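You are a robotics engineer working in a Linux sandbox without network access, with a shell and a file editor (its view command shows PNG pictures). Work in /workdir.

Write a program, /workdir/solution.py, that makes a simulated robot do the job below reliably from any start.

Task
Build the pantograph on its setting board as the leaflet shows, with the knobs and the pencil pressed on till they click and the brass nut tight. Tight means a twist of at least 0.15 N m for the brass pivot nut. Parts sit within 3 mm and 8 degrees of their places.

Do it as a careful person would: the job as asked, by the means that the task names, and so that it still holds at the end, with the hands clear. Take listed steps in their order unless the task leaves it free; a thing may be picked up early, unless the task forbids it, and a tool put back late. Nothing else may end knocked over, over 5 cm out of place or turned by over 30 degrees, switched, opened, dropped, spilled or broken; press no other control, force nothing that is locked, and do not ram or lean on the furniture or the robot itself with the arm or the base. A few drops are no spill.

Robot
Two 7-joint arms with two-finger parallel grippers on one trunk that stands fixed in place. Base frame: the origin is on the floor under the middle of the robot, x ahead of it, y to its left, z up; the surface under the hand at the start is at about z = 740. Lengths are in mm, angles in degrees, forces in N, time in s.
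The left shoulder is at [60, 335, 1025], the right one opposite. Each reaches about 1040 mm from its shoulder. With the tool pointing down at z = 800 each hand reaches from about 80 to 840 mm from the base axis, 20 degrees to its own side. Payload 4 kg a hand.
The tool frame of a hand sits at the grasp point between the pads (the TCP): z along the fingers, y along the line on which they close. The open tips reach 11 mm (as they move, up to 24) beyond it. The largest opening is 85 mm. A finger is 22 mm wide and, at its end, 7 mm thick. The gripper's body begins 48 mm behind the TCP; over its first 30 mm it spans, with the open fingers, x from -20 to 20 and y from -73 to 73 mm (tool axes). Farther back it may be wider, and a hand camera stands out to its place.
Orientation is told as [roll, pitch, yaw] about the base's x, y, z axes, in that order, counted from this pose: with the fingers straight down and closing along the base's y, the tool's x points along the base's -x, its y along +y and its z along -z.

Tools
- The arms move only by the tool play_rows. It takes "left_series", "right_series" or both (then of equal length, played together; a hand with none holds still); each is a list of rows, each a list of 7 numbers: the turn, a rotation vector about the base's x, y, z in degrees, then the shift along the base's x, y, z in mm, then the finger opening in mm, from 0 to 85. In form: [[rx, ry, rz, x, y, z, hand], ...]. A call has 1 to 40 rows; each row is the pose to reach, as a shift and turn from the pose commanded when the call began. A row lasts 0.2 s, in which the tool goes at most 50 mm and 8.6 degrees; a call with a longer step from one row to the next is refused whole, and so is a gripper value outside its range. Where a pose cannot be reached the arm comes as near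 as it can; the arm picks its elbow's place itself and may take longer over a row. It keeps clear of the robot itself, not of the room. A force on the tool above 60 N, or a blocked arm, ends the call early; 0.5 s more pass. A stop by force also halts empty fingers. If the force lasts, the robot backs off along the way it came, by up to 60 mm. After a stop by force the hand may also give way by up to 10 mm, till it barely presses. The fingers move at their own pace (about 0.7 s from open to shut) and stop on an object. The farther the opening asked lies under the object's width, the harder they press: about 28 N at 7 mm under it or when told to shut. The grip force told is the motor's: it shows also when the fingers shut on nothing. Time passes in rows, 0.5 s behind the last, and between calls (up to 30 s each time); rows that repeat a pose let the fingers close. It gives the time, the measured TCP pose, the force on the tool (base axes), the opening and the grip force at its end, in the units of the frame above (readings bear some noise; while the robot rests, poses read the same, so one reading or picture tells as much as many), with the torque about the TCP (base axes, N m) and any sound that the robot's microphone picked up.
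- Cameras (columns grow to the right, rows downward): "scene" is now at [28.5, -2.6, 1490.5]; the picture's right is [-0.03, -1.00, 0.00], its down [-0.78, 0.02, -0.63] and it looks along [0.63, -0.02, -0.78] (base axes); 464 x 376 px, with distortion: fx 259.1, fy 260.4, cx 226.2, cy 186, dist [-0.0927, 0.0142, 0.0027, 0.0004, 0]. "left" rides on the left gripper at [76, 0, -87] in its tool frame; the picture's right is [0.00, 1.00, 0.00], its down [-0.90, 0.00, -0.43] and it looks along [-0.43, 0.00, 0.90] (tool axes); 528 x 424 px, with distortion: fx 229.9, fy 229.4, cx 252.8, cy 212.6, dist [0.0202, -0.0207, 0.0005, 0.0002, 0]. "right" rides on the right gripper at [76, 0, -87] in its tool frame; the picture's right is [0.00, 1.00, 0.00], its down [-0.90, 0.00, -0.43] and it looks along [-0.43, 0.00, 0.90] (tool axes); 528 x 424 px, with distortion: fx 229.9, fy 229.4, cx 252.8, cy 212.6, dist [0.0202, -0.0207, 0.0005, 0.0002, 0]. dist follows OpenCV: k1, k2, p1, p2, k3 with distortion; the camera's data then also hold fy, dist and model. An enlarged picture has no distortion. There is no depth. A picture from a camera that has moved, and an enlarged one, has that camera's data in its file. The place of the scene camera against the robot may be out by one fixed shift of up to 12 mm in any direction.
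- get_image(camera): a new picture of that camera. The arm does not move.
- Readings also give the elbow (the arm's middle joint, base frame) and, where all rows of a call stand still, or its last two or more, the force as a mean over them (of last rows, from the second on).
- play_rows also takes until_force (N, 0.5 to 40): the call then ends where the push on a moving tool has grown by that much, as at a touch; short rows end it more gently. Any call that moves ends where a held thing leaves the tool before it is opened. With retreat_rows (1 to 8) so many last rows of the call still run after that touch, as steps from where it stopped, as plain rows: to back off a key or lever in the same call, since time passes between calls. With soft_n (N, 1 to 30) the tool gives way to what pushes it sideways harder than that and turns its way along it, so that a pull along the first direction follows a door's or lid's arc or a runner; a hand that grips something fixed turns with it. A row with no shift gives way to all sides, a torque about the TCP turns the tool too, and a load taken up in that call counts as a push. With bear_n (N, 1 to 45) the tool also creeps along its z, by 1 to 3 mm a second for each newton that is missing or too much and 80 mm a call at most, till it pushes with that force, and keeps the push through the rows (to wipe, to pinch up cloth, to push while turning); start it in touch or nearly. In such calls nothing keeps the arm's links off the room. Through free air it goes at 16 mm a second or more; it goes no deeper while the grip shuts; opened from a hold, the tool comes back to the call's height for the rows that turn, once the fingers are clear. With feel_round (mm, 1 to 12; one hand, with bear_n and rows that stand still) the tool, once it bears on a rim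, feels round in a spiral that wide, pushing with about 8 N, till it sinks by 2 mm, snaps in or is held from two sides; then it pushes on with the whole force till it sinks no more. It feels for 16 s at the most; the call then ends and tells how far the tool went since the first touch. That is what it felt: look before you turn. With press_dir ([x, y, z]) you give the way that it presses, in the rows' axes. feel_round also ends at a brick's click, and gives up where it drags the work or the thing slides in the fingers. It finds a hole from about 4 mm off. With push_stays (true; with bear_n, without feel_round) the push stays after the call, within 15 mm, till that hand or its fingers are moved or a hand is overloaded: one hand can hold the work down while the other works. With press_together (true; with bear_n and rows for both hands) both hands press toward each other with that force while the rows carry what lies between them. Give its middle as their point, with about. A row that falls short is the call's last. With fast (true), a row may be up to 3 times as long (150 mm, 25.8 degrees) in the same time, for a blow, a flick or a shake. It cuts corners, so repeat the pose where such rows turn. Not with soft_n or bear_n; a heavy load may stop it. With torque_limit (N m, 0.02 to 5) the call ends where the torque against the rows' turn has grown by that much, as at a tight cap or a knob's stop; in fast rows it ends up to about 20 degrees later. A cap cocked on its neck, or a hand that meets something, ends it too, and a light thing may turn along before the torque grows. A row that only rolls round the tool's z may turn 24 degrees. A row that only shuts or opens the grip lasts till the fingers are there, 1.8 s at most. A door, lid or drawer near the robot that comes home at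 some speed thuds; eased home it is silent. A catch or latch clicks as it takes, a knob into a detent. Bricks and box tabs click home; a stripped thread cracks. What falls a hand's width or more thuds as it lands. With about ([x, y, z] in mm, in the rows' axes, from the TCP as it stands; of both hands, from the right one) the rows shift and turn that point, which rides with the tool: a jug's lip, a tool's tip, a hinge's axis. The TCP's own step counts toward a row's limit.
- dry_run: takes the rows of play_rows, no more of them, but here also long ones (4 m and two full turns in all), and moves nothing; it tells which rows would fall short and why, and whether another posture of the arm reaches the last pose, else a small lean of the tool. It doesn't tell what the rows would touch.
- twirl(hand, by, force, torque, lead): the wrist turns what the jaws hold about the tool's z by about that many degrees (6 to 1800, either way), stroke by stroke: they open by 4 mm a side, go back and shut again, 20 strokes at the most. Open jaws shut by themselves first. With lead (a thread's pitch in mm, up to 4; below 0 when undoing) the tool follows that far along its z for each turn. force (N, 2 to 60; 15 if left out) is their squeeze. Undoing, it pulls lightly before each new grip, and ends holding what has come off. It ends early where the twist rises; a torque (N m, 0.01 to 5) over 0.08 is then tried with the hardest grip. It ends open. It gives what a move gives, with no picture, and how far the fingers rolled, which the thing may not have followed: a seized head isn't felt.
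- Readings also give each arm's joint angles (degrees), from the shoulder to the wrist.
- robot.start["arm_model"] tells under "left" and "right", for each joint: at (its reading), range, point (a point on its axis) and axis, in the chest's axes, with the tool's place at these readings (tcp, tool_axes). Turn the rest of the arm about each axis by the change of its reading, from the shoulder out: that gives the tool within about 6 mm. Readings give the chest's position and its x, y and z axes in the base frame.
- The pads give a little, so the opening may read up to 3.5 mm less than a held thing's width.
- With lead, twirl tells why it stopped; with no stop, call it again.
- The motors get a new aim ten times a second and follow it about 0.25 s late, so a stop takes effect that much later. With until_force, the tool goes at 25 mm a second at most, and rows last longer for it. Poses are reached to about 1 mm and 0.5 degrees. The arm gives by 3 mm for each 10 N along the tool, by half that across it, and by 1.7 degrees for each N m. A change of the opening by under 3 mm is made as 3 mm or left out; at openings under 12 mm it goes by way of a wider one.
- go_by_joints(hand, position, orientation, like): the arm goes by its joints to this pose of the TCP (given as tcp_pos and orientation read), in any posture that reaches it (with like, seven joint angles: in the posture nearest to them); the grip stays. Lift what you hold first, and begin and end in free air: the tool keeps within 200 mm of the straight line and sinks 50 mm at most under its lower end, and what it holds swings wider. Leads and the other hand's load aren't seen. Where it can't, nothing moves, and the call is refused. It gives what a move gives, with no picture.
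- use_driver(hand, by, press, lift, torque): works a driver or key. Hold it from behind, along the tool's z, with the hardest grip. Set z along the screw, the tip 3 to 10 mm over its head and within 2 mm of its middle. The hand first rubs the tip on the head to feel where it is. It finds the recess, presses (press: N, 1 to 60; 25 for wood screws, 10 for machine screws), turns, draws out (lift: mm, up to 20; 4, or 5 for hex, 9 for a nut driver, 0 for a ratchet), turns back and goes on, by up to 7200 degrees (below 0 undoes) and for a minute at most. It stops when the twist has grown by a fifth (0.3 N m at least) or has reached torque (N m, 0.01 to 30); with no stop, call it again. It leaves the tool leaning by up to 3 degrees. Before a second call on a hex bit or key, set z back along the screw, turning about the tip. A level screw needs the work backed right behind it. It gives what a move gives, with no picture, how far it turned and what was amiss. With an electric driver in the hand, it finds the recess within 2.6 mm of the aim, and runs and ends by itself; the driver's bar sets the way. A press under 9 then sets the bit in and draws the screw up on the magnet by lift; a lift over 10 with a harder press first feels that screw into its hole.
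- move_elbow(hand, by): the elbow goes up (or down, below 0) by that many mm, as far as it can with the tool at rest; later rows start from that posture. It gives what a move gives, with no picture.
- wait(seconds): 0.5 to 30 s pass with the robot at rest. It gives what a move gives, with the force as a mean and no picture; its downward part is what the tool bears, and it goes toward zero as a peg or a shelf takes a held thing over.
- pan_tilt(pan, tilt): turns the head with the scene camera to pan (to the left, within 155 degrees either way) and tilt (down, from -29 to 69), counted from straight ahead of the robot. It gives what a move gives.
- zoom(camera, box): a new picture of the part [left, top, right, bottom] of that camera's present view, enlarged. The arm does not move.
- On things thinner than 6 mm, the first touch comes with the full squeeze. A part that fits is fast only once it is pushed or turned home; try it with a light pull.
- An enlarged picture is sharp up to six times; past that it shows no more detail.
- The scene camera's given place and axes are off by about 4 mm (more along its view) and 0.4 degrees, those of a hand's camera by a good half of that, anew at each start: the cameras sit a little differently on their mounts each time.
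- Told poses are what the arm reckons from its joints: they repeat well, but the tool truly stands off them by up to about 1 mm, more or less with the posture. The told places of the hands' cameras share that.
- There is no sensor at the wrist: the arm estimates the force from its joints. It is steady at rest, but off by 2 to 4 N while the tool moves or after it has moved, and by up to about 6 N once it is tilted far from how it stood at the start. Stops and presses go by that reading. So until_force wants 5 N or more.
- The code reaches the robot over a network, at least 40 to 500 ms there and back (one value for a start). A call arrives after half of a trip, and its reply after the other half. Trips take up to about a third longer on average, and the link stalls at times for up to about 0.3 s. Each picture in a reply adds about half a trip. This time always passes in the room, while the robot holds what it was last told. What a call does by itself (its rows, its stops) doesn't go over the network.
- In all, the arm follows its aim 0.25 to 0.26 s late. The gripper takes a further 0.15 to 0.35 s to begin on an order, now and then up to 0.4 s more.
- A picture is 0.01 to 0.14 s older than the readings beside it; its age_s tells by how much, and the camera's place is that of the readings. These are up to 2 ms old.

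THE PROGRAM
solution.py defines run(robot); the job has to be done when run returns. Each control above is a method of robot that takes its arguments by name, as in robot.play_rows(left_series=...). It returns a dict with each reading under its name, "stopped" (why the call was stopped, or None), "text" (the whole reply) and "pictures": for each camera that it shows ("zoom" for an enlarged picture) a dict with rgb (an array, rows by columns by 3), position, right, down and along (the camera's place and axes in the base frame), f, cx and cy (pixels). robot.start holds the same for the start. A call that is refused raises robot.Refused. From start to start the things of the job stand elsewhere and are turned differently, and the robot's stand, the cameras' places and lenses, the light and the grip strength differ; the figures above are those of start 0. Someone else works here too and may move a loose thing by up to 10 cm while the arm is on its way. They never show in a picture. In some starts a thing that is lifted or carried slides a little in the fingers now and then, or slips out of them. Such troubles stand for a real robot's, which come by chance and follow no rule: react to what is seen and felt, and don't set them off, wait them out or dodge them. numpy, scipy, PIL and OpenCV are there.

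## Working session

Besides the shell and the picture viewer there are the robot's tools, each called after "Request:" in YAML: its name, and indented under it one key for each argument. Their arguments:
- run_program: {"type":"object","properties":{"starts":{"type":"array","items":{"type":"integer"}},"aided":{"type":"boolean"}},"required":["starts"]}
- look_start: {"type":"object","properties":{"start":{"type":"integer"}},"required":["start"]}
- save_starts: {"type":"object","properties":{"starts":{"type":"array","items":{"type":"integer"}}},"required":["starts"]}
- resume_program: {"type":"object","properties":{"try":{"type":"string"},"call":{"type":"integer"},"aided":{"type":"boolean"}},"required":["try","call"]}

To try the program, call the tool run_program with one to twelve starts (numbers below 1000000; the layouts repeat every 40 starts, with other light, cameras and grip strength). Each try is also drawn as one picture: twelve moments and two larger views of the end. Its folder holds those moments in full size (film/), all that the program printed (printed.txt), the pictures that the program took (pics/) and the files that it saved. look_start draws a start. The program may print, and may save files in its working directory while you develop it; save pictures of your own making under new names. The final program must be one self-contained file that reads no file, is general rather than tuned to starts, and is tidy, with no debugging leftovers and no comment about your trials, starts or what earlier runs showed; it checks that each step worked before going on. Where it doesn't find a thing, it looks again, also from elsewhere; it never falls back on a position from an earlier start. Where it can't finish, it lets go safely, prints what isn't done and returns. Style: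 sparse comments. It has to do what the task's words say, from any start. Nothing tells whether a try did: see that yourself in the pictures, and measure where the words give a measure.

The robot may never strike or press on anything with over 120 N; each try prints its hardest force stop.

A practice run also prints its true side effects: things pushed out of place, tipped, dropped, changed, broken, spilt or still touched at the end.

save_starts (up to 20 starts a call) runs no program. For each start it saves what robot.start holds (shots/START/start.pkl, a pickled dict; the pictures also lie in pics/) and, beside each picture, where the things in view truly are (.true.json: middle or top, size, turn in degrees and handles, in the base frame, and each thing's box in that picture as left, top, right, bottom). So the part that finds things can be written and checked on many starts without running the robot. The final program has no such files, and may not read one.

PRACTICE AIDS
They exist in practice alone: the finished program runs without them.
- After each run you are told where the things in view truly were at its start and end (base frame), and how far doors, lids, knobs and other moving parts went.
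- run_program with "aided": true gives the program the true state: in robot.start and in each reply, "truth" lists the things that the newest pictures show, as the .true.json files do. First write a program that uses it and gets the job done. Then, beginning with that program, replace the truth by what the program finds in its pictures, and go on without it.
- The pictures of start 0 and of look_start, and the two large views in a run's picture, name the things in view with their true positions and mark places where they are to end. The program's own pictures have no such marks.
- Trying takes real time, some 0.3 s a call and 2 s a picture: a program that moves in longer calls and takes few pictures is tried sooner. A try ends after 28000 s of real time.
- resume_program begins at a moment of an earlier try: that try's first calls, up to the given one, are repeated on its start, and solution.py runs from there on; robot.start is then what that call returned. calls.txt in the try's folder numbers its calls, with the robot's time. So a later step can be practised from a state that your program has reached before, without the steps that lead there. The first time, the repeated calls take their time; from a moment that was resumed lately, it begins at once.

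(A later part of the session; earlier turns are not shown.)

```bash
cd /workdir && ls && wc -l src/*.py && cat src/05_dev.py && cat src/10_geom.py src/20_shapes.py
```

```text
__pycache__
exp
pics
runs
shots
solution.py
src
start0
tools
view
   23 src/05_dev.py
   88 src/10_geom.py
  136 src/20_shapes.py
  174 src/30_vision.py
  311 src/40_arm.py
   86 src/50_board.py
  145 src/55_world.py
  150 src/60_cell.py
  214 src/65_find.py
  186 src/70_plan.py
  256 src/80_handle.py
  191 src/90_main.py
 1960 total
import pickle as _pickle  # DEV
import numpy as _np  # DEV
_np.set_printoptions(precision=2, suppress=True, linewidth=220)  # DEV
_LOG = {"link": None}  # DEV
def note(*a):  # DEV
    t = _LOG["link"].state["time"] if _LOG["link"] else 0  # DEV
    a = [round(float(x), 2) if isinstance(x, (float, _np.floating)) else x for x in a]  # DEV
    with open("log.txt", "a") as f: print(f"{t:6.1f} #{_LOG.get('n', 0)}", *a, file=f)  # DEV
def keep(tag, views, **more):  # DEV
    d = [dict(rgb=v.rgb, focal=v.focal, centre=v.centre, eye=v.eye, axes=v.axes, told=v.told, tool=getattr(v, "tool", None), opening=getattr(v, "opening", None)) for v in views]  # DEV
    with open("data.pkl", "ab") as f: _pickle.dump(dict(tag=tag, views=d, time=_LOG["link"].state["time"], **more), f)  # DEV
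_DEV = dict(drop=0.3, axial=False)  # DEV
def _sabotage(cell, plan, step):  # DEV
    rng = _DEV.setdefault("rng", _np.random.default_rng(int(abs(cell.link.robot.start["left_tcp_pos"][0]) * 10 + abs(cell.link.robot.start["right_tcp_pos"][1]) * 1000)))  # DEV
    if step.name in _DEV or rng.random() >= _DEV["drop"] * (2 if step.shape is PENCIL else 1): return  # DEV
    _DEV[step.name] = 1; arm = plan.arm  # DEV
    way = cell.way(arm, shifted(plan.place, (step.travel + 18) * UP))  # DEV
    if arm.predict(way) is None: return  # DEV
    poses = sum((arm.between(a, b, 28) for a, b in zip([arm.pose] + way, way)), [])  # DEV
    k = int(rng.integers(min(3, len(poses) - 1), len(poses)))  # DEV
    arm.move(*[w for w in way if any(abs(w - p).max() < 1e-3 for p in poses[:k])], poses[k])  # DEV
    note("SABOTAGE", step.name, arm.pose[:3, 3]); arm.fingers(arm.width + 12); arm.stay(3); arm.fingers(0)  # DEV
    raise Trouble("sabotage")  # DEV
import collections
import copy
import functools
import itertools

import cv2
import numpy as np
from scipy.optimize import least_squares
from scipy.spatial.transform import Rotation

UP = np.array([0.0, 0.0, 1.0])
SIDE = np.array([0.0, 1.0, 0.0])


def vec(*values):
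    return np.array(values, float)


def unit(v):
    return v / np.maximum(np.linalg.norm(v, axis=-1, keepdims=True), 1e-12)


def cross(a, b):
    return a[..., [1, 2, 0]] * b[..., [2, 0, 1]] - a[..., [2, 0, 1]] * b[..., [1, 2, 0]]


def turn(axis, degrees):
    return cv2.Rodrigues(unit(np.asarray(axis, float)) * np.radians(degrees))[0]


def turn_of(matrix):
    return Rotation.from_matrix(matrix).as_rotvec(degrees=True)


def angle(a, b):
    return np.degrees(np.arccos(np.clip((unit(a) * unit(b)).sum(-1), -1, 1)))


def heading(v):
    return np.degrees(np.arctan2(v[..., 1], v[..., 0]))


def wrap(degrees):
    return (degrees + 180) % 360 - 180


def excess(value, limit):
    return np.maximum(value - limit, 0)


def frame(axes=None, at=(0, 0, 0)):
    pose = np.eye(4)
    if axes is not None:
        pose[:3, :3] = axes
    pose[:3, 3] = at
    return pose


def shifted(pose, by):
    return frame(at=by) @ pose


def apply(pose, points):
    return np.asarray(points, float) @ pose[:3, :3].T + pose[:3, 3]


def inverse(pose):
    return frame(pose[:3, :3].T, -pose[:3, :3].T @ pose[:3, 3])


def level_pose(x, y, z, yaw):
    return frame(turn(UP, yaw), (x, y, z))


def axes_along(z):
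    x = unit(cross(vec(0, 1, 0) if abs(z[1]) < 0.9 else vec(1, 0, 0), z))
    return np.column_stack([x, cross(z, x), z])


def circle(count):
    t = (np.arange(count) + 0.5) * 2 * np.pi / count
    return np.column_stack([np.cos(t), np.sin(t), 0 * t])


def ring(centre, radius, spacing=1.2):
    """Points and tangents of a level circle."""
    c = circle(max(10, int(2 * np.pi * radius / spacing)))
    return np.asarray(centre, float) + radius * c, cross(UP, c)


class Turned:
    """A solid of revolution about z, with its origin at the middle of its height.

    Grips are (bottom, top, radius) of the walls to take it by. Faces are (bottom, top, radius) of the two level
    faces to take it by when it lies, with the radius down to which both are clear.
    """

    def __init__(self, profile, bores=(), grips=(), faces=None):
        r, z = np.array(profile, float).T
        self.half = z[-1] / 2
        self.r, self.z = r, z - self.half
        self.steps = self.z + 1e-4 * np.arange(len(z))
        self.faces = faces
        self.reach = np.hypot(self.r, self.z).max()
        self.bores = [(radius, height - self.half) for radius, height in bores]
        self.spins = np.array([level_pose(0, 0, 0, yaw) for yaw in range(0, 360, 15)])
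        self.slants, self.offsets = range(0, 181, 15), (0, -4, 4, -8, 8)
        self.grips = [((np.arange(low, high, 0.5) + 0.25 - self.half)[:, None] * UP, radius, 0.0)
                      for low, high, radius in grips]
        circles = [c for c in zip(self.r, self.z) if c[0] > 1] + self.bores
        rings = [ring((0, 0, height), radius) for radius, height in circles]
        self.ring_points, self.ring_tangents = map(np.vstack, zip(*rings))
        flanks = []
        for r0, z0, r1, z1 in zip(self.r, self.z, self.r[1:], self.z[1:]):
            count = int(np.ceil((z1 - z0) / 1.2))
            for t in (np.arange(count) + 0.5) / max(count, 1):
                flanks.append((r0 + t * (r1 - r0), z0 + t * (z1 - z0), (r1 - r0) / (z1 - z0)))
        self.flanks = np.array(flanks).T
        self.skin = np.vstack([ring((0, 0, h), radius, 2.0)[0] for radius, h, _ in flanks] + [self.ring_points])

    def contains(self, points, margin=0.0):
        radius = np.interp(points[..., 2], self.steps, self.r, left=-9, right=-9)
        return np.hypot(points[..., 0], points[..., 1]) < radius + margin

    def outline(self, eye):
        """Points and tangents of all edges that may show from the eye."""
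        r, z, slope = self.flanks
        cosine = (r + slope * (eye[2] - z)) / max(np.hypot(*eye[:2]), 1e-6)
        r, z, slope, cosine = (a[np.abs(cosine) < 1] for a in (r, z, slope, cosine))
        points, tangents = [self.ring_points], [self.ring_tangents]
        for side in (-1, 1):
            t = np.arctan2(eye[1], eye[0]) + side * np.arccos(cosine)
            points.append(np.column_stack([r * np.cos(t), r * np.sin(t), z]))
            tangents.append(np.column_stack([slope * np.cos(t), slope * np.sin(t), 1 + 0 * t]))
        return np.vstack(points), np.vstack(tangents)


class Bar:
    """A flat bar along x, with its origin in the middle; the pencil's socket stands on its -x end."""

    def __init__(self, length, holes, socket=False):
        self.extent = vec(length / 2, 10, 4)
        self.half, self.reach, self.socket = 4.0, length / 2 + 1, socket
        self.spins = np.array([level_pose(0, 0, 0, yaw) for yaw in ((0,) if socket else (0, 180))])
        self.slants, self.offsets, self.faces = range(-30, 31, 10), (0,), None
        flank = np.array([(x, 0, z) for x in (-9, -3, 3, 9) for z in np.linspace(-3.4, 3.4, 6)])
        self.grips = [(flank + (x, 0, 0), 10, abs(x) / 25 + 12 * (abs(x) > 50))
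                      for x in (0, -18, 18, -32, 32, -50, 50, -70, 70, -90, 90, -110, 110) if abs(x) < length / 2 - 9]
        edges = [ring((x, 0, z), 3.5, 0.7) for x in holes for z in (-4, 4)]
        for z, side in itertools.product((-4, 4), (-1, 1)):
            for first, along, count in ((vec(0, 10 * side, z), 0, length // 4), (vec(side * length / 2, 0, z), 1, 14)):
                way = np.eye(3)[along]
                points = first + np.linspace(-0.95, 0.95, count)[:, None] * way * self.extent
                edges.append((points, np.tile(way, (count, 1))))
        self.skin = box_points(-self.extent, self.extent, 2.0)
        if socket:
            edges += [ring(SOCKET_AT + z * UP, radius) for radius, z in ((3.9, 0), (9, 0), (9, -12))]
            self.skin = np.vstack([self.skin, ring(SOCKET_AT, 9)[0], ring(SOCKET_AT, 6)[0]])
        self.points, self.tangents = map(np.vstack, zip(*edges))

    def contains(self, points, margin=0.0):
        inside = (np.abs(points) < self.extent + margin).all(-1)
        if self.socket:
            off = points - SOCKET_AT
            radius = np.hypot(off[..., 0], off[..., 1])
            inside = (inside | (radius < 9 + margin) & (np.abs(off[..., 2] + 6) < 6 + margin)) & (radius > 3.8)
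        return inside

    def outline(self, eye):
        return self.points, self.tangents


class Sheet:
    """A rectangle that leans back along x, with its origin at the middle of its foot."""

    def __init__(self, width, height, lean):
        self.width, self.rise = width, 1 / np.tan(np.radians(lean))
        across, up = width * SIDE, height * turn(SIDE, lean)[:, 2]
        t = np.linspace(0.02, 0.98, 40)[:, None]
        self.points = np.vstack([t * across, t * across + up, t * up, t * up + across]) - across / 2
        self.tangents = np.repeat(unit(np.array([across, across, up, up])), len(t), 0)

    def contains(self, points, margin=0.0):
        return np.zeros(points.shape[:-1], bool)

    def outline(self, eye):
        return self.points, self.tangents


def box_points(low, high, spacing):
    """Points on the faces of a box."""
    ranges = [np.linspace(a, b, int(np.ceil((b - a) / spacing)) + 1) for a, b in zip(low, high)]
    points = np.stack(np.meshgrid(*ranges), -1).reshape(-1, 3)
    return points[((points == low) | (points == high)).any(1)]


def visible_edges(shape, pose, eye):
    local = apply(inverse(pose), eye)
    points, tangents = shape.outline(local)
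    along = points[:, None] + unit(local - points)[:, None] * SIGHT_STEPS[:, None]
    free = ~shape.contains(along, -0.05).any(1)
    return apply(pose, points[free]), tangents[free] @ pose[:3, :3].T


SIGHT_STEPS = np.geomspace(0.4, 45, 14)
SOCKET_AT = vec(-110, 0, 16)
STEM = [(6, 13), (11, 13), (11, 25), (3, 25), (3, 47), (1.5, 48.5)]
STEM_GRIPS = [(13, 25, 11), (28, 46.5, 3)]
GLIDE = Turned([(4, 0), (6, 2)] + STEM, grips=STEM_GRIPS, faces=(13, 25, 6))
TRACER = Turned([(0.8, 0), (6, 6)] + STEM, grips=STEM_GRIPS, faces=(13, 25, 6))
KNOB = Turned([(8.95, 0), (8.95, 12), (7, 14)], bores=[(3.15, 0)], grips=[(0, 12, 9)], faces=(0, 14, 0))
NUT = Turned([(7, 0), (7, 4), (13.8, 4), (13.8, 14)], bores=[(3.25, 0), (3.25, 14)],
             grips=[(4, 14, 14)], faces=(0, 14, 0))
PENCIL = Turned([(0.1, 0), (0.95, 3.7), (3.7, 15.3), (3.7, 53.4), (6.95, 53.4), (6.95, 67.4), (3.7, 67.4), (3.7, 93.4)],
                grips=[(53.4, 67.4, 7), (71, 92, 3.7), (26, 49, 3.7)], faces=(53.4, 67.4, 3.7))
SOCKET = Turned([(9, 0), (9, 12)], bores=[(3.9, 12)])
POST = Turned([(16, 0), (11, 12), (3, 12), (3, 26.5), (1.8, 28)])
LEAFLET = Sheet(424, 302, 30)
LONG_BAR = Bar(246, (-110, 0, 110))
PENCIL_BAR = Bar(246, (0, 110), socket=True)
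SHORT_BAR = Bar(136, (-55, 55))
NAMES = {GLIDE: "white glide", TRACER: "red tracer", SHORT_BAR: "short bar", LONG_BAR: "plain long bar",
         PENCIL_BAR: "pencil bar", KNOB: "knob", NUT: "brass nut", PENCIL: "pencil"}
KIT = dict.fromkeys(NAMES, 1) | {GLIDE: 3, SHORT_BAR: 2, KNOB: 4}
```

```bash
cd /workdir && cat src/00*.py 2>/dev/null; cat src/30_vision.py src/40_arm.py
```

```text
LEVEL = np.eye(6)[:, [0, 1]]
LEVEL_AND_YAW = np.eye(6)[:, [0, 1, 5]]


class View:
    """An undistorted picture with the place of its camera."""

    BINS = 12

    def __init__(self, rgb, focal, centre, hidden):
        self.rgb, self.focal, self.centre, self.hidden = rgb, focal, centre, hidden
        self.told = self.eye = self.axes = None
        self.size = vec(rgb.shape[1], rgb.shape[0])
        self.smooth = cv2.GaussianBlur(rgb.astype(np.float32), (0, 0), 1.3)
        level = np.sqrt(cv2.GaussianBlur(self.smooth, (0, 0), 2.0) + 6)
        gx = cv2.Sobel(self.smooth, cv2.CV_32F, 1, 0, scale=1 / 8) / level
        gy = cv2.Sobel(self.smooth, cv2.CV_32F, 0, 1, scale=1 / 8) / level
        self.tensor = np.dstack([(gx * gx).sum(2), (gx * gy).sum(2), (gy * gy).sum(2)])
        self.noise = 5 * float(np.percentile(self.tensor[..., 0] + self.tensor[..., 2], 40)) + 2e-3

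    def place(self, camera):
        self.eye, self.axes = camera[:3, 3], camera[:3, :3].T

    def among(self, ground):
        """This view, knowing that what stands on the ground hides things too."""
        view = copy.copy(self)
        view.hidden = lambda points: ground.hides(points, self.eye) | self.hidden(points)
        return view

    def project(self, points):
        q = (points - self.eye) @ self.axes.T
        return self.centre + self.focal * q[..., :2] / np.maximum(q[..., 2:], 1.0)

    def ray(self, pixels):
        flat = (np.asarray(pixels, float) - self.centre) / self.focal
        return np.concatenate([flat, np.ones_like(flat[..., :1])], -1) @ self.axes

    def on_level(self, pixels, z):
        rays = self.ray(pixels)
        return self.eye + rays * (z - self.eye[2]) / rays[..., 2:]

    def scale(self, point):
        """Pixels to the millimetre at a point."""
        return self.focal / max((point - self.eye) @ self.axes[2], 1.0)

    def shows(self, points, border=4):
        pixels = self.project(points)
        return ((pixels > border) & (pixels < self.size - 1 - border)).all(-1) & ~self.hidden(points)

    @staticmethod
    def sample(image, pixels):
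        p = np.asarray(pixels, np.float32)
        p = p.reshape(1, -1, 2) if p.ndim == 2 else p
        out = cv2.remap(image, p[..., 0], p[..., 1], cv2.INTER_LINEAR, borderMode=cv2.BORDER_REPLICATE)
        return out[0] if np.ndim(pixels) == 2 else out

    def normals(self, points, tangents):
        pixels = self.project(points)
        along = unit(self.project(points + 0.05 * tangents) - pixels)
        return pixels, np.column_stack([-along[:, 1], along[:, 0]])

    def edginess(self, tensor, nx, ny):
        across = tensor[..., 0] * nx * nx + 2 * tensor[..., 1] * nx * ny + tensor[..., 2] * ny * ny
        along = tensor[..., 0] + tensor[..., 2] - across
        return across, across / (across + 5 * along + self.noise)

    def nearest_edges(self, pixels, normals, width):
        """Offset along the normal to the likeliest edge near each pixel, and its weight in 0..1."""
        offsets = np.arange(-np.ceil(2.5 * width) - 2, np.ceil(2.5 * width) + 3)
        tensor = self.sample(self.tensor, pixels[:, None] + offsets[:, None] * normals[:, None])
        power, quality = self.edginess(tensor, normals[:, :1], normals[:, 1:])
        power = np.sqrt(np.maximum(power, 0))
        before, middle, after = power[:, :-2], power[:, 1:-1], power[:, 2:]
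        fine = offsets[1:-1] + 0.5 * (after - before) / np.maximum(2 * middle - before - after, 1e-9)
        crest = (middle >= before) & (middle > after)
        weight = crest * quality[:, 1:-1] * np.exp(-0.5 * np.minimum((fine / width) ** 2, 50))
        best = np.arange(len(pixels)), (weight * middle ** 0.3).argmax(1)
        return np.where(crest[best], fine[best], 0), weight[best]

    def direction_maps(self, cell, pad):
        """Coarse maps of edge evidence, one for each edge direction."""
        maps = []
        for t in np.arange(self.BINS) * np.pi / self.BINS:
            quality = self.edginess(self.tensor, np.cos(t), np.sin(t))[1].astype(np.float32)
            small = cv2.resize(quality, None, fx=1 / cell, fy=1 / cell, interpolation=cv2.INTER_AREA)
            small = cv2.GaussianBlur(cv2.dilate(small, np.ones((2, 2))), (0, 0), 0.9)
            small = cv2.warpAffine(small, np.float32([[1, 0, -0.5], [0, 1, -0.5]]), small.shape[::-1])
            maps.append(np.pad(small - 0.5 * cv2.GaussianBlur(small, (0, 0), 6), pad))
        return np.array(maps)


def seen_edges(view, shape, pose):
    points, tangents = visible_edges(shape, pose, view.eye)
    keep = view.shows(points)
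    return points[keep], tangents[keep]


def match(views, shape, pose, width=0.3):
    """The share of a shape's edges that the pictures bear out."""
    found = total = 0.0
    for view in views:
        points, tangents = visible_edges(shape, pose, view.eye)
        shown = view.shows(points)
        total += max(shown.sum(), 0.3 * len(points), 20)
        if shown.any():
            pixels = max(width * view.scale(pose[:3, 3]), 0.9)
            found += view.nearest_edges(*view.normals(points[shown], tangents[shown]), pixels)[1].sum()
    return found / total


def refine(views, shape, pose, widths=(1.5, 1.2, 0.9, 0.7, 0.5, 0.4, 0.3, 0.3), freedom=np.eye(6)):
    """Pulls a pose onto the edges in the pictures. The columns of freedom span the allowed (shift, turn)."""
    for width in widths:
        rows, errors = [], []
        for view in views:
            points, tangents = seen_edges(view, shape, pose)
            if not len(points):
                continue
            scale = view.scale(pose[:3, 3])
            pixels, normals = view.normals(points, tangents)
            offset, weight = view.nearest_edges(pixels, normals, max(width * scale, 0.9))
            q = (points - view.eye) @ view.axes.T
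            slope = np.column_stack([normals, -(normals * q[:, :2]).sum(1) / q[:, 2]])
            slope = slope @ view.axes * view.focal / q[:, 2:]
            root = np.sqrt(weight) / max(scale, 3.0)
            rows.append(np.hstack([slope, cross(points - pose[:3, 3], slope) / 10]) * root[:, None])
            errors.append(offset * root)
        if not rows:
            break
        design = np.vstack(rows) @ freedom
        normal = design.T @ design + 0.05 * np.eye(design.shape[1])
        step = freedom @ np.linalg.solve(normal, design.T @ np.concatenate(errors))
        pose = frame(cv2.Rodrigues(step[3:] / 10)[0] @ pose[:3, :3], pose[:3, 3] + step[:3])
    return pose


def sphere_axes(step):
    """Frames whose z axes cover all directions."""
    for tilt in np.linspace(0, 180, 2 * int(round(90 / step)) + 1):
        count = max(1, int(round(360 * np.sin(np.radians(tilt)) / step)))
        for towards in circle(count):
            yield axes_along(towards * np.sin(np.radians(tilt)) + UP * np.cos(np.radians(tilt)))


def coarse_search(views, shape, poses, shifts):
    """Each of these nearby poses moved by the shift that suits it best, the likeliest first."""
    prepared, centre = [], poses[0][:3, 3]
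    for view in views:
        cell = max(0.8 * view.scale(centre), 1.0)
        moves = np.round((view.project(centre + shifts) - view.project(centre)) / cell).astype(int)
        span = np.abs(moves).max()
        windows = np.lib.stride_tricks.sliding_window_view(
            view.direction_maps(cell, span + 1), (2 * span + 1,) * 2, axis=(1, 2))
        prepared.append((view, cell, moves + span, windows))
    results = []
    for pose in poses:
        total, count = np.zeros(len(shifts), np.float32), 0
        for view, cell, moves, windows in prepared:
            points, tangents = seen_edges(view, shape, pose)
            stride = max(1, len(points) // 70)
            pixels, normals = view.normals(points[::stride], tangents[::stride])
            bins = np.round(np.arctan2(normals[:, 1], normals[:, 0]) / np.pi * View.BINS).astype(int)
            column, row = ((pixels + 0.5) / cell).astype(int).T + 1
            total += stride * windows[bins % View.BINS, row, column].sum(0)[moves[:, 1], moves[:, 0]]
            count += stride * len(pixels)
        results.append((total.max() / max(count, 40), shifted(pose, shifts[total.argmax()])))
    return [pose for _, pose in sorted(results, key=lambda r: -r[0])]


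def box_of_shifts(x, y, z, step=1.0):
    ranges = (np.arange(-extent, extent + step / 2, step) for extent in (x, y, z))
    return np.stack(np.meshgrid(*ranges), -1).reshape(-1, 3)


class Trouble(Exception):
    """A step did not go as planned."""


TOOL_DOWN = np.diag([-1.0, 1.0, -1.0])
CAMERA_AT = vec(76, 0, -87)
WRIST_AT = vec(0, 0, -310)


def tool_axes(yaw, pitch=0.0, roll=0.0):
    return Rotation.from_euler("xyz", [roll, pitch, yaw], degrees=True).as_matrix() @ TOOL_DOWN


def tool_angles(pose):
    return Rotation.from_matrix(pose[:3, :3] @ TOOL_DOWN).as_euler("xyz", degrees=True)


def tip_of(opening):
    """How far the fingertips stand beyond the TCP."""
    return np.sqrt(57.15 ** 2 - (opening / 2 - 4.9) ** 2) - 32.6


def finger_boxes(opening):
    """Low and high corners of the boxes that make up the fingers, in the tool frame."""
    gap, tip = opening / 2, tip_of(opening)
    finger = [((-11, gap, tip - 38), (11, gap + 7.5, tip)),
              ((-8, gap, tip - 44), (8, gap + 12, tip - 10)),
              ((-8, gap, tip - 44), (8, gap + 17, tip - 22)),
              ((-15, gap, tip - 66), (15, gap + 30, tip - 38))]
    return np.array(finger + [((a[0], -b[1], a[2]), (b[0], -a[1], b[2])) for a, b in finger], float)


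HAND_BOXES = np.array([((-20, -73, -110), (20, 73, -48)),
                       ((-42, -42, -340), (42, 42, -78)),
                       ((56, -20, -122), (100, 20, -74)),
                       ((0, -48, -185), (82, 48, -135))], float)


def behind_gripper(points, eye, opening):
    """Which points of the tool frame the gripper hides from the eye."""
    boxes = np.vstack([finger_boxes(opening), HAND_BOXES[:1]]) + np.array([[-0.6], [0.6]])
    sight = (points - eye)[..., None, None, :]
    reach = (boxes - eye) / np.where(np.abs(sight) < 1e-9, 1e-9, sight)
    enter, leave = reach.min(-2).max(-1), reach.max(-2).min(-1)
    return ((enter < leave) & (enter < 1) & (leave > 0)).any(-1)


def around(centre, radius):
    return centre + radius * np.vstack([np.eye(3), -np.eye(3)])


class Link:
    """The connection to the robot, with its newest readings."""

    def __init__(self, robot):
        self.robot = robot
        self.state, self.clicks = dict(robot.start), 0
        _LOG["link"] = self  # DEV

    def call(self, name, **arguments):
        _t = __import__("time").time()  # DEV
        try:
            reply = getattr(self.robot, name)(**arguments)
        except self.robot.Refused as why:
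            raise Trouble(f"{name} was refused: {why}")
        self.state.update(reply)
        self.clicks += any(sound in str(reply.get("heard")) for sound in ("snap", "click"))
        _LOG["n"] = _LOG.get("n", 0) + 1  # DEV
        _LOG.setdefault("real", {}).setdefault(name, []).append(__import__("time").time() - _t)  # DEV
        _extra = {k: v for k, v in reply.items() if k not in _LOG.setdefault("keys", set(self.robot.start)) and not any(w in k for w in ("joints allow", "taken", "times; it", "mean force", "stopped in row"))}  # DEV
        if _extra or reply.get("stopped"): note("  >", name, (reply.get("stopped") or "").split("; the commanded")[0].replace("the force on the tool changed by as much as was asked", "touch"), _extra or "")  # DEV
        return reply


class Camera:
    """One of the robot's cameras, with the correction of its mount and the place of the base in the world."""

    def __init__(self, link, name):
        self.link, self.name = link, name
        self.lens = link.robot.start["pictures"][name]
        self.size = vec(*self.lens["rgb"].shape[1::-1])
        self.error, self.base = np.zeros(6), np.eye(4)

    @staticmethod
    def told(picture):
        return frame(np.array([picture["right"], picture["down"], picture["along"]]).T, picture["position"])

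    def correction(self):
        return frame(cv2.Rodrigues(np.radians(self.error[3:]))[0], self.error[:3])

    def place(self, view):
        view.place(self.base @ view.told @ self.correction())

    def shoot(self, pose, points, hidden=lambda points: np.False_):
        """An enlarged picture of the points, as far as they are in view from this pose of the camera."""
        q = apply(inverse(pose), points)
        flat = np.clip(q[:, :2] / np.maximum(q[:, 2:], 1), -1.3, 1.3)
        r2 = (flat ** 2).sum(1, keepdims=True)
        k1, k2 = self.lens.get("dist", (0, 0))[:2]
        pixels = vec(self.lens["cx"], self.lens["cy"]) + self.lens["f"] * flat * (1 + k1 * r2 + k2 * r2 ** 2)
        low, high = np.clip(pixels.min(0), 0, self.size), np.clip(pixels.max(0), 0, self.size)
        half = self.size * np.clip(((high - low) / self.size).max(), 1 / 6, 1) / 2
        middle = np.clip((low + high) / 2, half, self.size - half)
        box = np.r_[middle - half, middle + half].round(2).tolist()
        picture = self.link.call("zoom", camera=self.name, box=box)["pictures"]["zoom"]
        view = View(picture["rgb"], picture["f"], vec(picture["cx"], picture["cy"]), hidden)
        view.told = self.told(picture)
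        self.place(view)
        return view


class Arm:
    """One arm. All poses are in the world frame, which is the setting board's once that is found."""

    def __init__(self, link, name):
        self.link, self.name = link, name
        self.side = 1 if name == "left" else -1
        start = link.robot.start
        model = start["arm_model"][name]
        chest = frame(np.array(start["chest axes"]).T, start["chest position"])
        self.zero = np.array(model["at"], float)
        self.limits = np.array(model["range"], float).T
        self.pivots = apply(chest, model["point"])
        self.spindles = unit(np.array(model["axis"]) @ chest[:3, :3].T)
        self.zero_tool = chest @ frame(np.array(model["tool_axes"]).T, model["tcp"])
        self.camera, self.offset = Camera(link, name), np.zeros(3)
        self.mount = frame((inverse(self.pose) @ Camera.told(self.camera.lens))[:3, :3], CAMERA_AT)
        self.opening = float(np.clip(self.width, 0, 85))
        self.aim = None

    def read(self, what):
        return self.link.state[f"{self.name}_{what}"]

    @property
    def base(self):
        return self.camera.base @ frame(at=self.offset)

    @property
    def pose(self):
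        roll, pitch, yaw = self.read("orientation")
        return self.base @ frame(tool_axes(yaw, pitch, roll), self.read("tcp_pos"))

    @property
    def joints(self):
        return np.array(self.read("joint angles"), float)

    @property
    def width(self):
        return float(self.read("gripper_width"))

    @property
    def force(self):
        return self.base[:3, :3] @ np.array(self.read("ft_force"), float)

    @property
    def shoulder(self):
        return apply(self.base, self.pivots[1])

    def easy_yaw(self, point):
        """The yaw at which the wrist is mid-range; the camera is then on the far side."""
        return heading(point - self.shoulder) + 172 * self.side

    def strain(self, poses):
        """A rough price for holding the tool at each pose; infinite out of reach."""
        wrist = poses[..., :3, :3] @ WRIST_AT + poses[..., :3, 3] - self.shoulder
        stretch, outward = np.linalg.norm(wrist, axis=-1), unit(wrist)
        sag = np.arccos(np.clip((stretch ** 2 + 314 ** 2 - 421 ** 2) / (2 * 314 * stretch), -1, 1))[..., None]
        forearm = outward * np.cos(sag) - unit(UP - outward[..., 2:] * outward) * np.sin(sag)
        bend = angle(forearm, poses[..., :3, 2])
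        twist = np.abs(wrap(heading(-poses[..., :3, 0]) - self.easy_yaw(poses[..., :3, 3])))
        price = (excess(stretch, 660) / 20 + excess(30, bend) / 8 + excess(bend, 95) / 5
                 + (twist / 90) ** 2 + excess(twist, 135) / 5)
        return np.where((stretch > 275) & (stretch < 722), price, np.inf)

    def forward(self, joints):
        """The tool's pose in the base frame and the Jacobian at these joint angles."""
        axes, shift, pivots, spindles = np.eye(3), np.zeros(3), np.empty((7, 3)), np.empty((7, 3))
        for i, change in enumerate(np.radians(joints - self.zero)):
            pivots[i], spindles[i] = axes @ self.pivots[i] + shift, axes @ self.spindles[i]
            step = cv2.Rodrigues(spindles[i] * change)[0]
            axes, shift = step @ axes, step @ (shift - pivots[i]) + pivots[i]
        pose = frame(axes, shift) @ self.zero_tool
        return pose, np.vstack([cross(spindles, pose[:3, 3] - pivots).T, 300 * spindles.T])

    def between(self, start, goal, speed=45.0, spin=8.0):
        """Poses from start to goal, turning the way round that the wrist allows."""
        ends = []
        for pose in (start, goal):
            angles, easy = tool_angles(pose), self.easy_yaw(pose[:3, 3])
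            ends.append(np.r_[pose[:3, 3], angles[:2], easy + wrap(angles[2] - easy)])
        change = ends[1] - ends[0]
        swing = np.hypot(np.linalg.norm(change[3:]), np.sqrt(abs(change[3] * change[5])))
        count = int(np.ceil(max(np.linalg.norm(change[:3]) / speed, swing / spin, 1)))
        steps = ends[0] + np.arange(1, count + 1)[:, None] / count * change
        axes = Rotation.from_euler("xyz", steps[:, 3:], degrees=True).as_matrix() @ TOOL_DOWN
        return [frame(a, s[:3]) for a, s in zip(axes, steps)]

    def predict(self, goals, joints=None):
        """The joint angles after following the goals by least joint motion, or None if that fails."""
        joints = self.joints if joints is None else joints
        low = np.minimum(self.limits[0] + vec(5, 5, 5, 14, 5, 5, 5), joints - 1)
        high = np.maximum(self.limits[1] - 5, joints + 1)
        pose, jacobian = self.forward(joints)
        to_base = inverse(self.base)
        for goal in goals:
            for aim in self.between(self.base @ pose, goal):
                aim = to_base @ aim
                for _ in range(6):
                    spin = cv2.Rodrigues(aim[:3, :3] @ pose[:3, :3].T)[0][:, 0]
                    miss = np.concatenate([aim[:3, 3] - pose[:3, 3], 300 * spin])
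                    if np.linalg.norm(miss) < 2:
                        break
                    step = jacobian.T @ np.linalg.solve(jacobian @ jacobian.T + 100 * np.eye(6), miss)
                    joints = joints + np.degrees(step)
                    pose, jacobian = self.forward(joints)
                else:
                    return None
                if (joints < low).any() or (joints > high).any():
                    return None
        return joints

    def play(self, poses, opening=None, **options):
        if opening is not None:
            self.opening = float(np.clip(opening, 0, 85))
        here, axes = self.pose, self.base[:3, :3]
        # Rows count from the commanded pose. Making up half of a small miss converges without hunting.
        if self.aim is not None:
            here = (here + self.aim) / 2 if np.abs(self.aim - here).max() < 1.8 else self.aim
        rows = [[*(turn_of(p[:3, :3] @ here[:3, :3].T) @ axes).tolist(),
                 *((p[:3, 3] - here[:3, 3]) @ axes).tolist(), self.opening] for p in poses]
        reply = self.link.call("play_rows", **{f"{self.name}_series": rows}, **options)
        self.aim = None if reply["stopped"] or "out of reach" in reply["text"] else poses[-1]
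        return reply

    def stay(self, rows=1):
        self.link.call("play_rows", **{f"{self.name}_series": [[0] * 6 + [self.opening]] * rows})

    def move(self, *goals, opening=None, speed=45.0, spin=8.0):
        """Moves through the goals with a short halt at each."""
        poses = []
        for start, goal in zip((self.pose,) + goals, goals):
            upright = np.linalg.norm((goal - start)[:2, 3]) < 10
            poses += self.between(start, goal, min(speed, 28) if upright else speed, spin) + [goal]
        while poses:
            far = [np.linalg.norm(turn_of(p[:3, :3] @ self.pose[:3, :3].T)) > 160 for p in poses[:40]]
            count = max(far.index(True), 1) if any(far) else 40
            stopped = self.play(poses[:count], opening)["stopped"]
            if stopped:
                raise Trouble(f"the {self.name} arm was stopped: {stopped}")
            miss, poses = inverse(poses[:count][-1]) @ self.pose, poses[count:]
            if np.linalg.norm(miss[:3, 3]) > 6 or np.linalg.norm(turn_of(miss[:3, :3])) > 3:
                self.aim = None
                raise Trouble(f"the {self.name} arm fell short")

    def feel(self, goal, force, speed=5.0, **options):
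        """Moves slowly toward the goal until something pushes back with that force."""
        speed = max(speed, np.linalg.norm((goal - self.pose)[:3, 3]) / 39)
        return self.play(self.between(self.pose, goal, speed), until_force=force, **options)

    def bear(self, force, shift=np.zeros(3), **options):
        """Pushes straight down with that force, while the tool stands or goes slowly by that shift."""
        axes, self.aim = self.base[:3, :3], None
        steps = np.linspace(0, 1, 8 + int(np.linalg.norm(shift) / 3))
        rows = [[0, 0, 0, *(step * shift @ axes).tolist(), self.opening] for step in steps]
        self.link.call("play_rows", **{f"{self.name}_series": rows}, bear_n=force, press_dir=(-UP @ axes).tolist(),
                       **options)

    def twirl(self, degrees):
        reply = self.link.call("twirl", hand=self.name, by=degrees, force=20, torque=0.25, lead=1.0)
        self.aim, self.opening = None, self.width
        note("  twirled", self.pose[:3, 3], self.width)  # DEV
        return reply

    def back_off(self, height):
        """Lifts the tool as far as it goes, whatever was commanded before."""
        self.aim = None
        self.play(self.between(self.pose, shifted(self.pose, height * UP), 20))
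        self.aim = None

    def fingers(self, opening):
        self.opening = float(np.clip(opening, 0, 85))
        self.stay()

    def rest_joints(self, outward):
        """An elbow-up posture with the hand high and pointing down, swung outward by that angle."""
        return vec(-outward - 12, 18, -12, 92, 4, 70, 0)

    def drifted(self):
        """Whether the elbow has wandered far from its place above the line from shoulder to wrist."""
        line = unit(apply(self.pose, WRIST_AT) - self.shoulder)
        elbow = apply(self.base, self.read("elbow")) - self.shoulder
        return angle(elbow - (elbow @ line) * line, UP - line[2] * line) > 45 or abs(self.joints[4]) > 110

    def take_posture(self, joints):
        pose, self.aim = self.forward(joints)[0], None
        self.link.call("go_by_joints", hand=self.name, position=pose[:3, 3].tolist(),
                       orientation=tool_angles(pose).tolist(), like=joints.tolist())

    def offset_in(self, view):
        """How far the tool's place as the camera tells it lies from the arm's own reading."""
        return (view.told @ inverse(self.mount))[:3, 3] - self.read("tcp_pos")

    def shoot(self, points):
        mount, to_tool = self.mount @ self.camera.correction(), inverse(self.pose)
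        opening = max(self.width, 0.0)
        view = self.camera.shoot(self.pose @ mount, points,
                                 lambda p: behind_gripper(apply(to_tool, p), mount[:3, 3], opening))
        view.tool, view.opening = self.pose, self.width  # DEV
        return view
```

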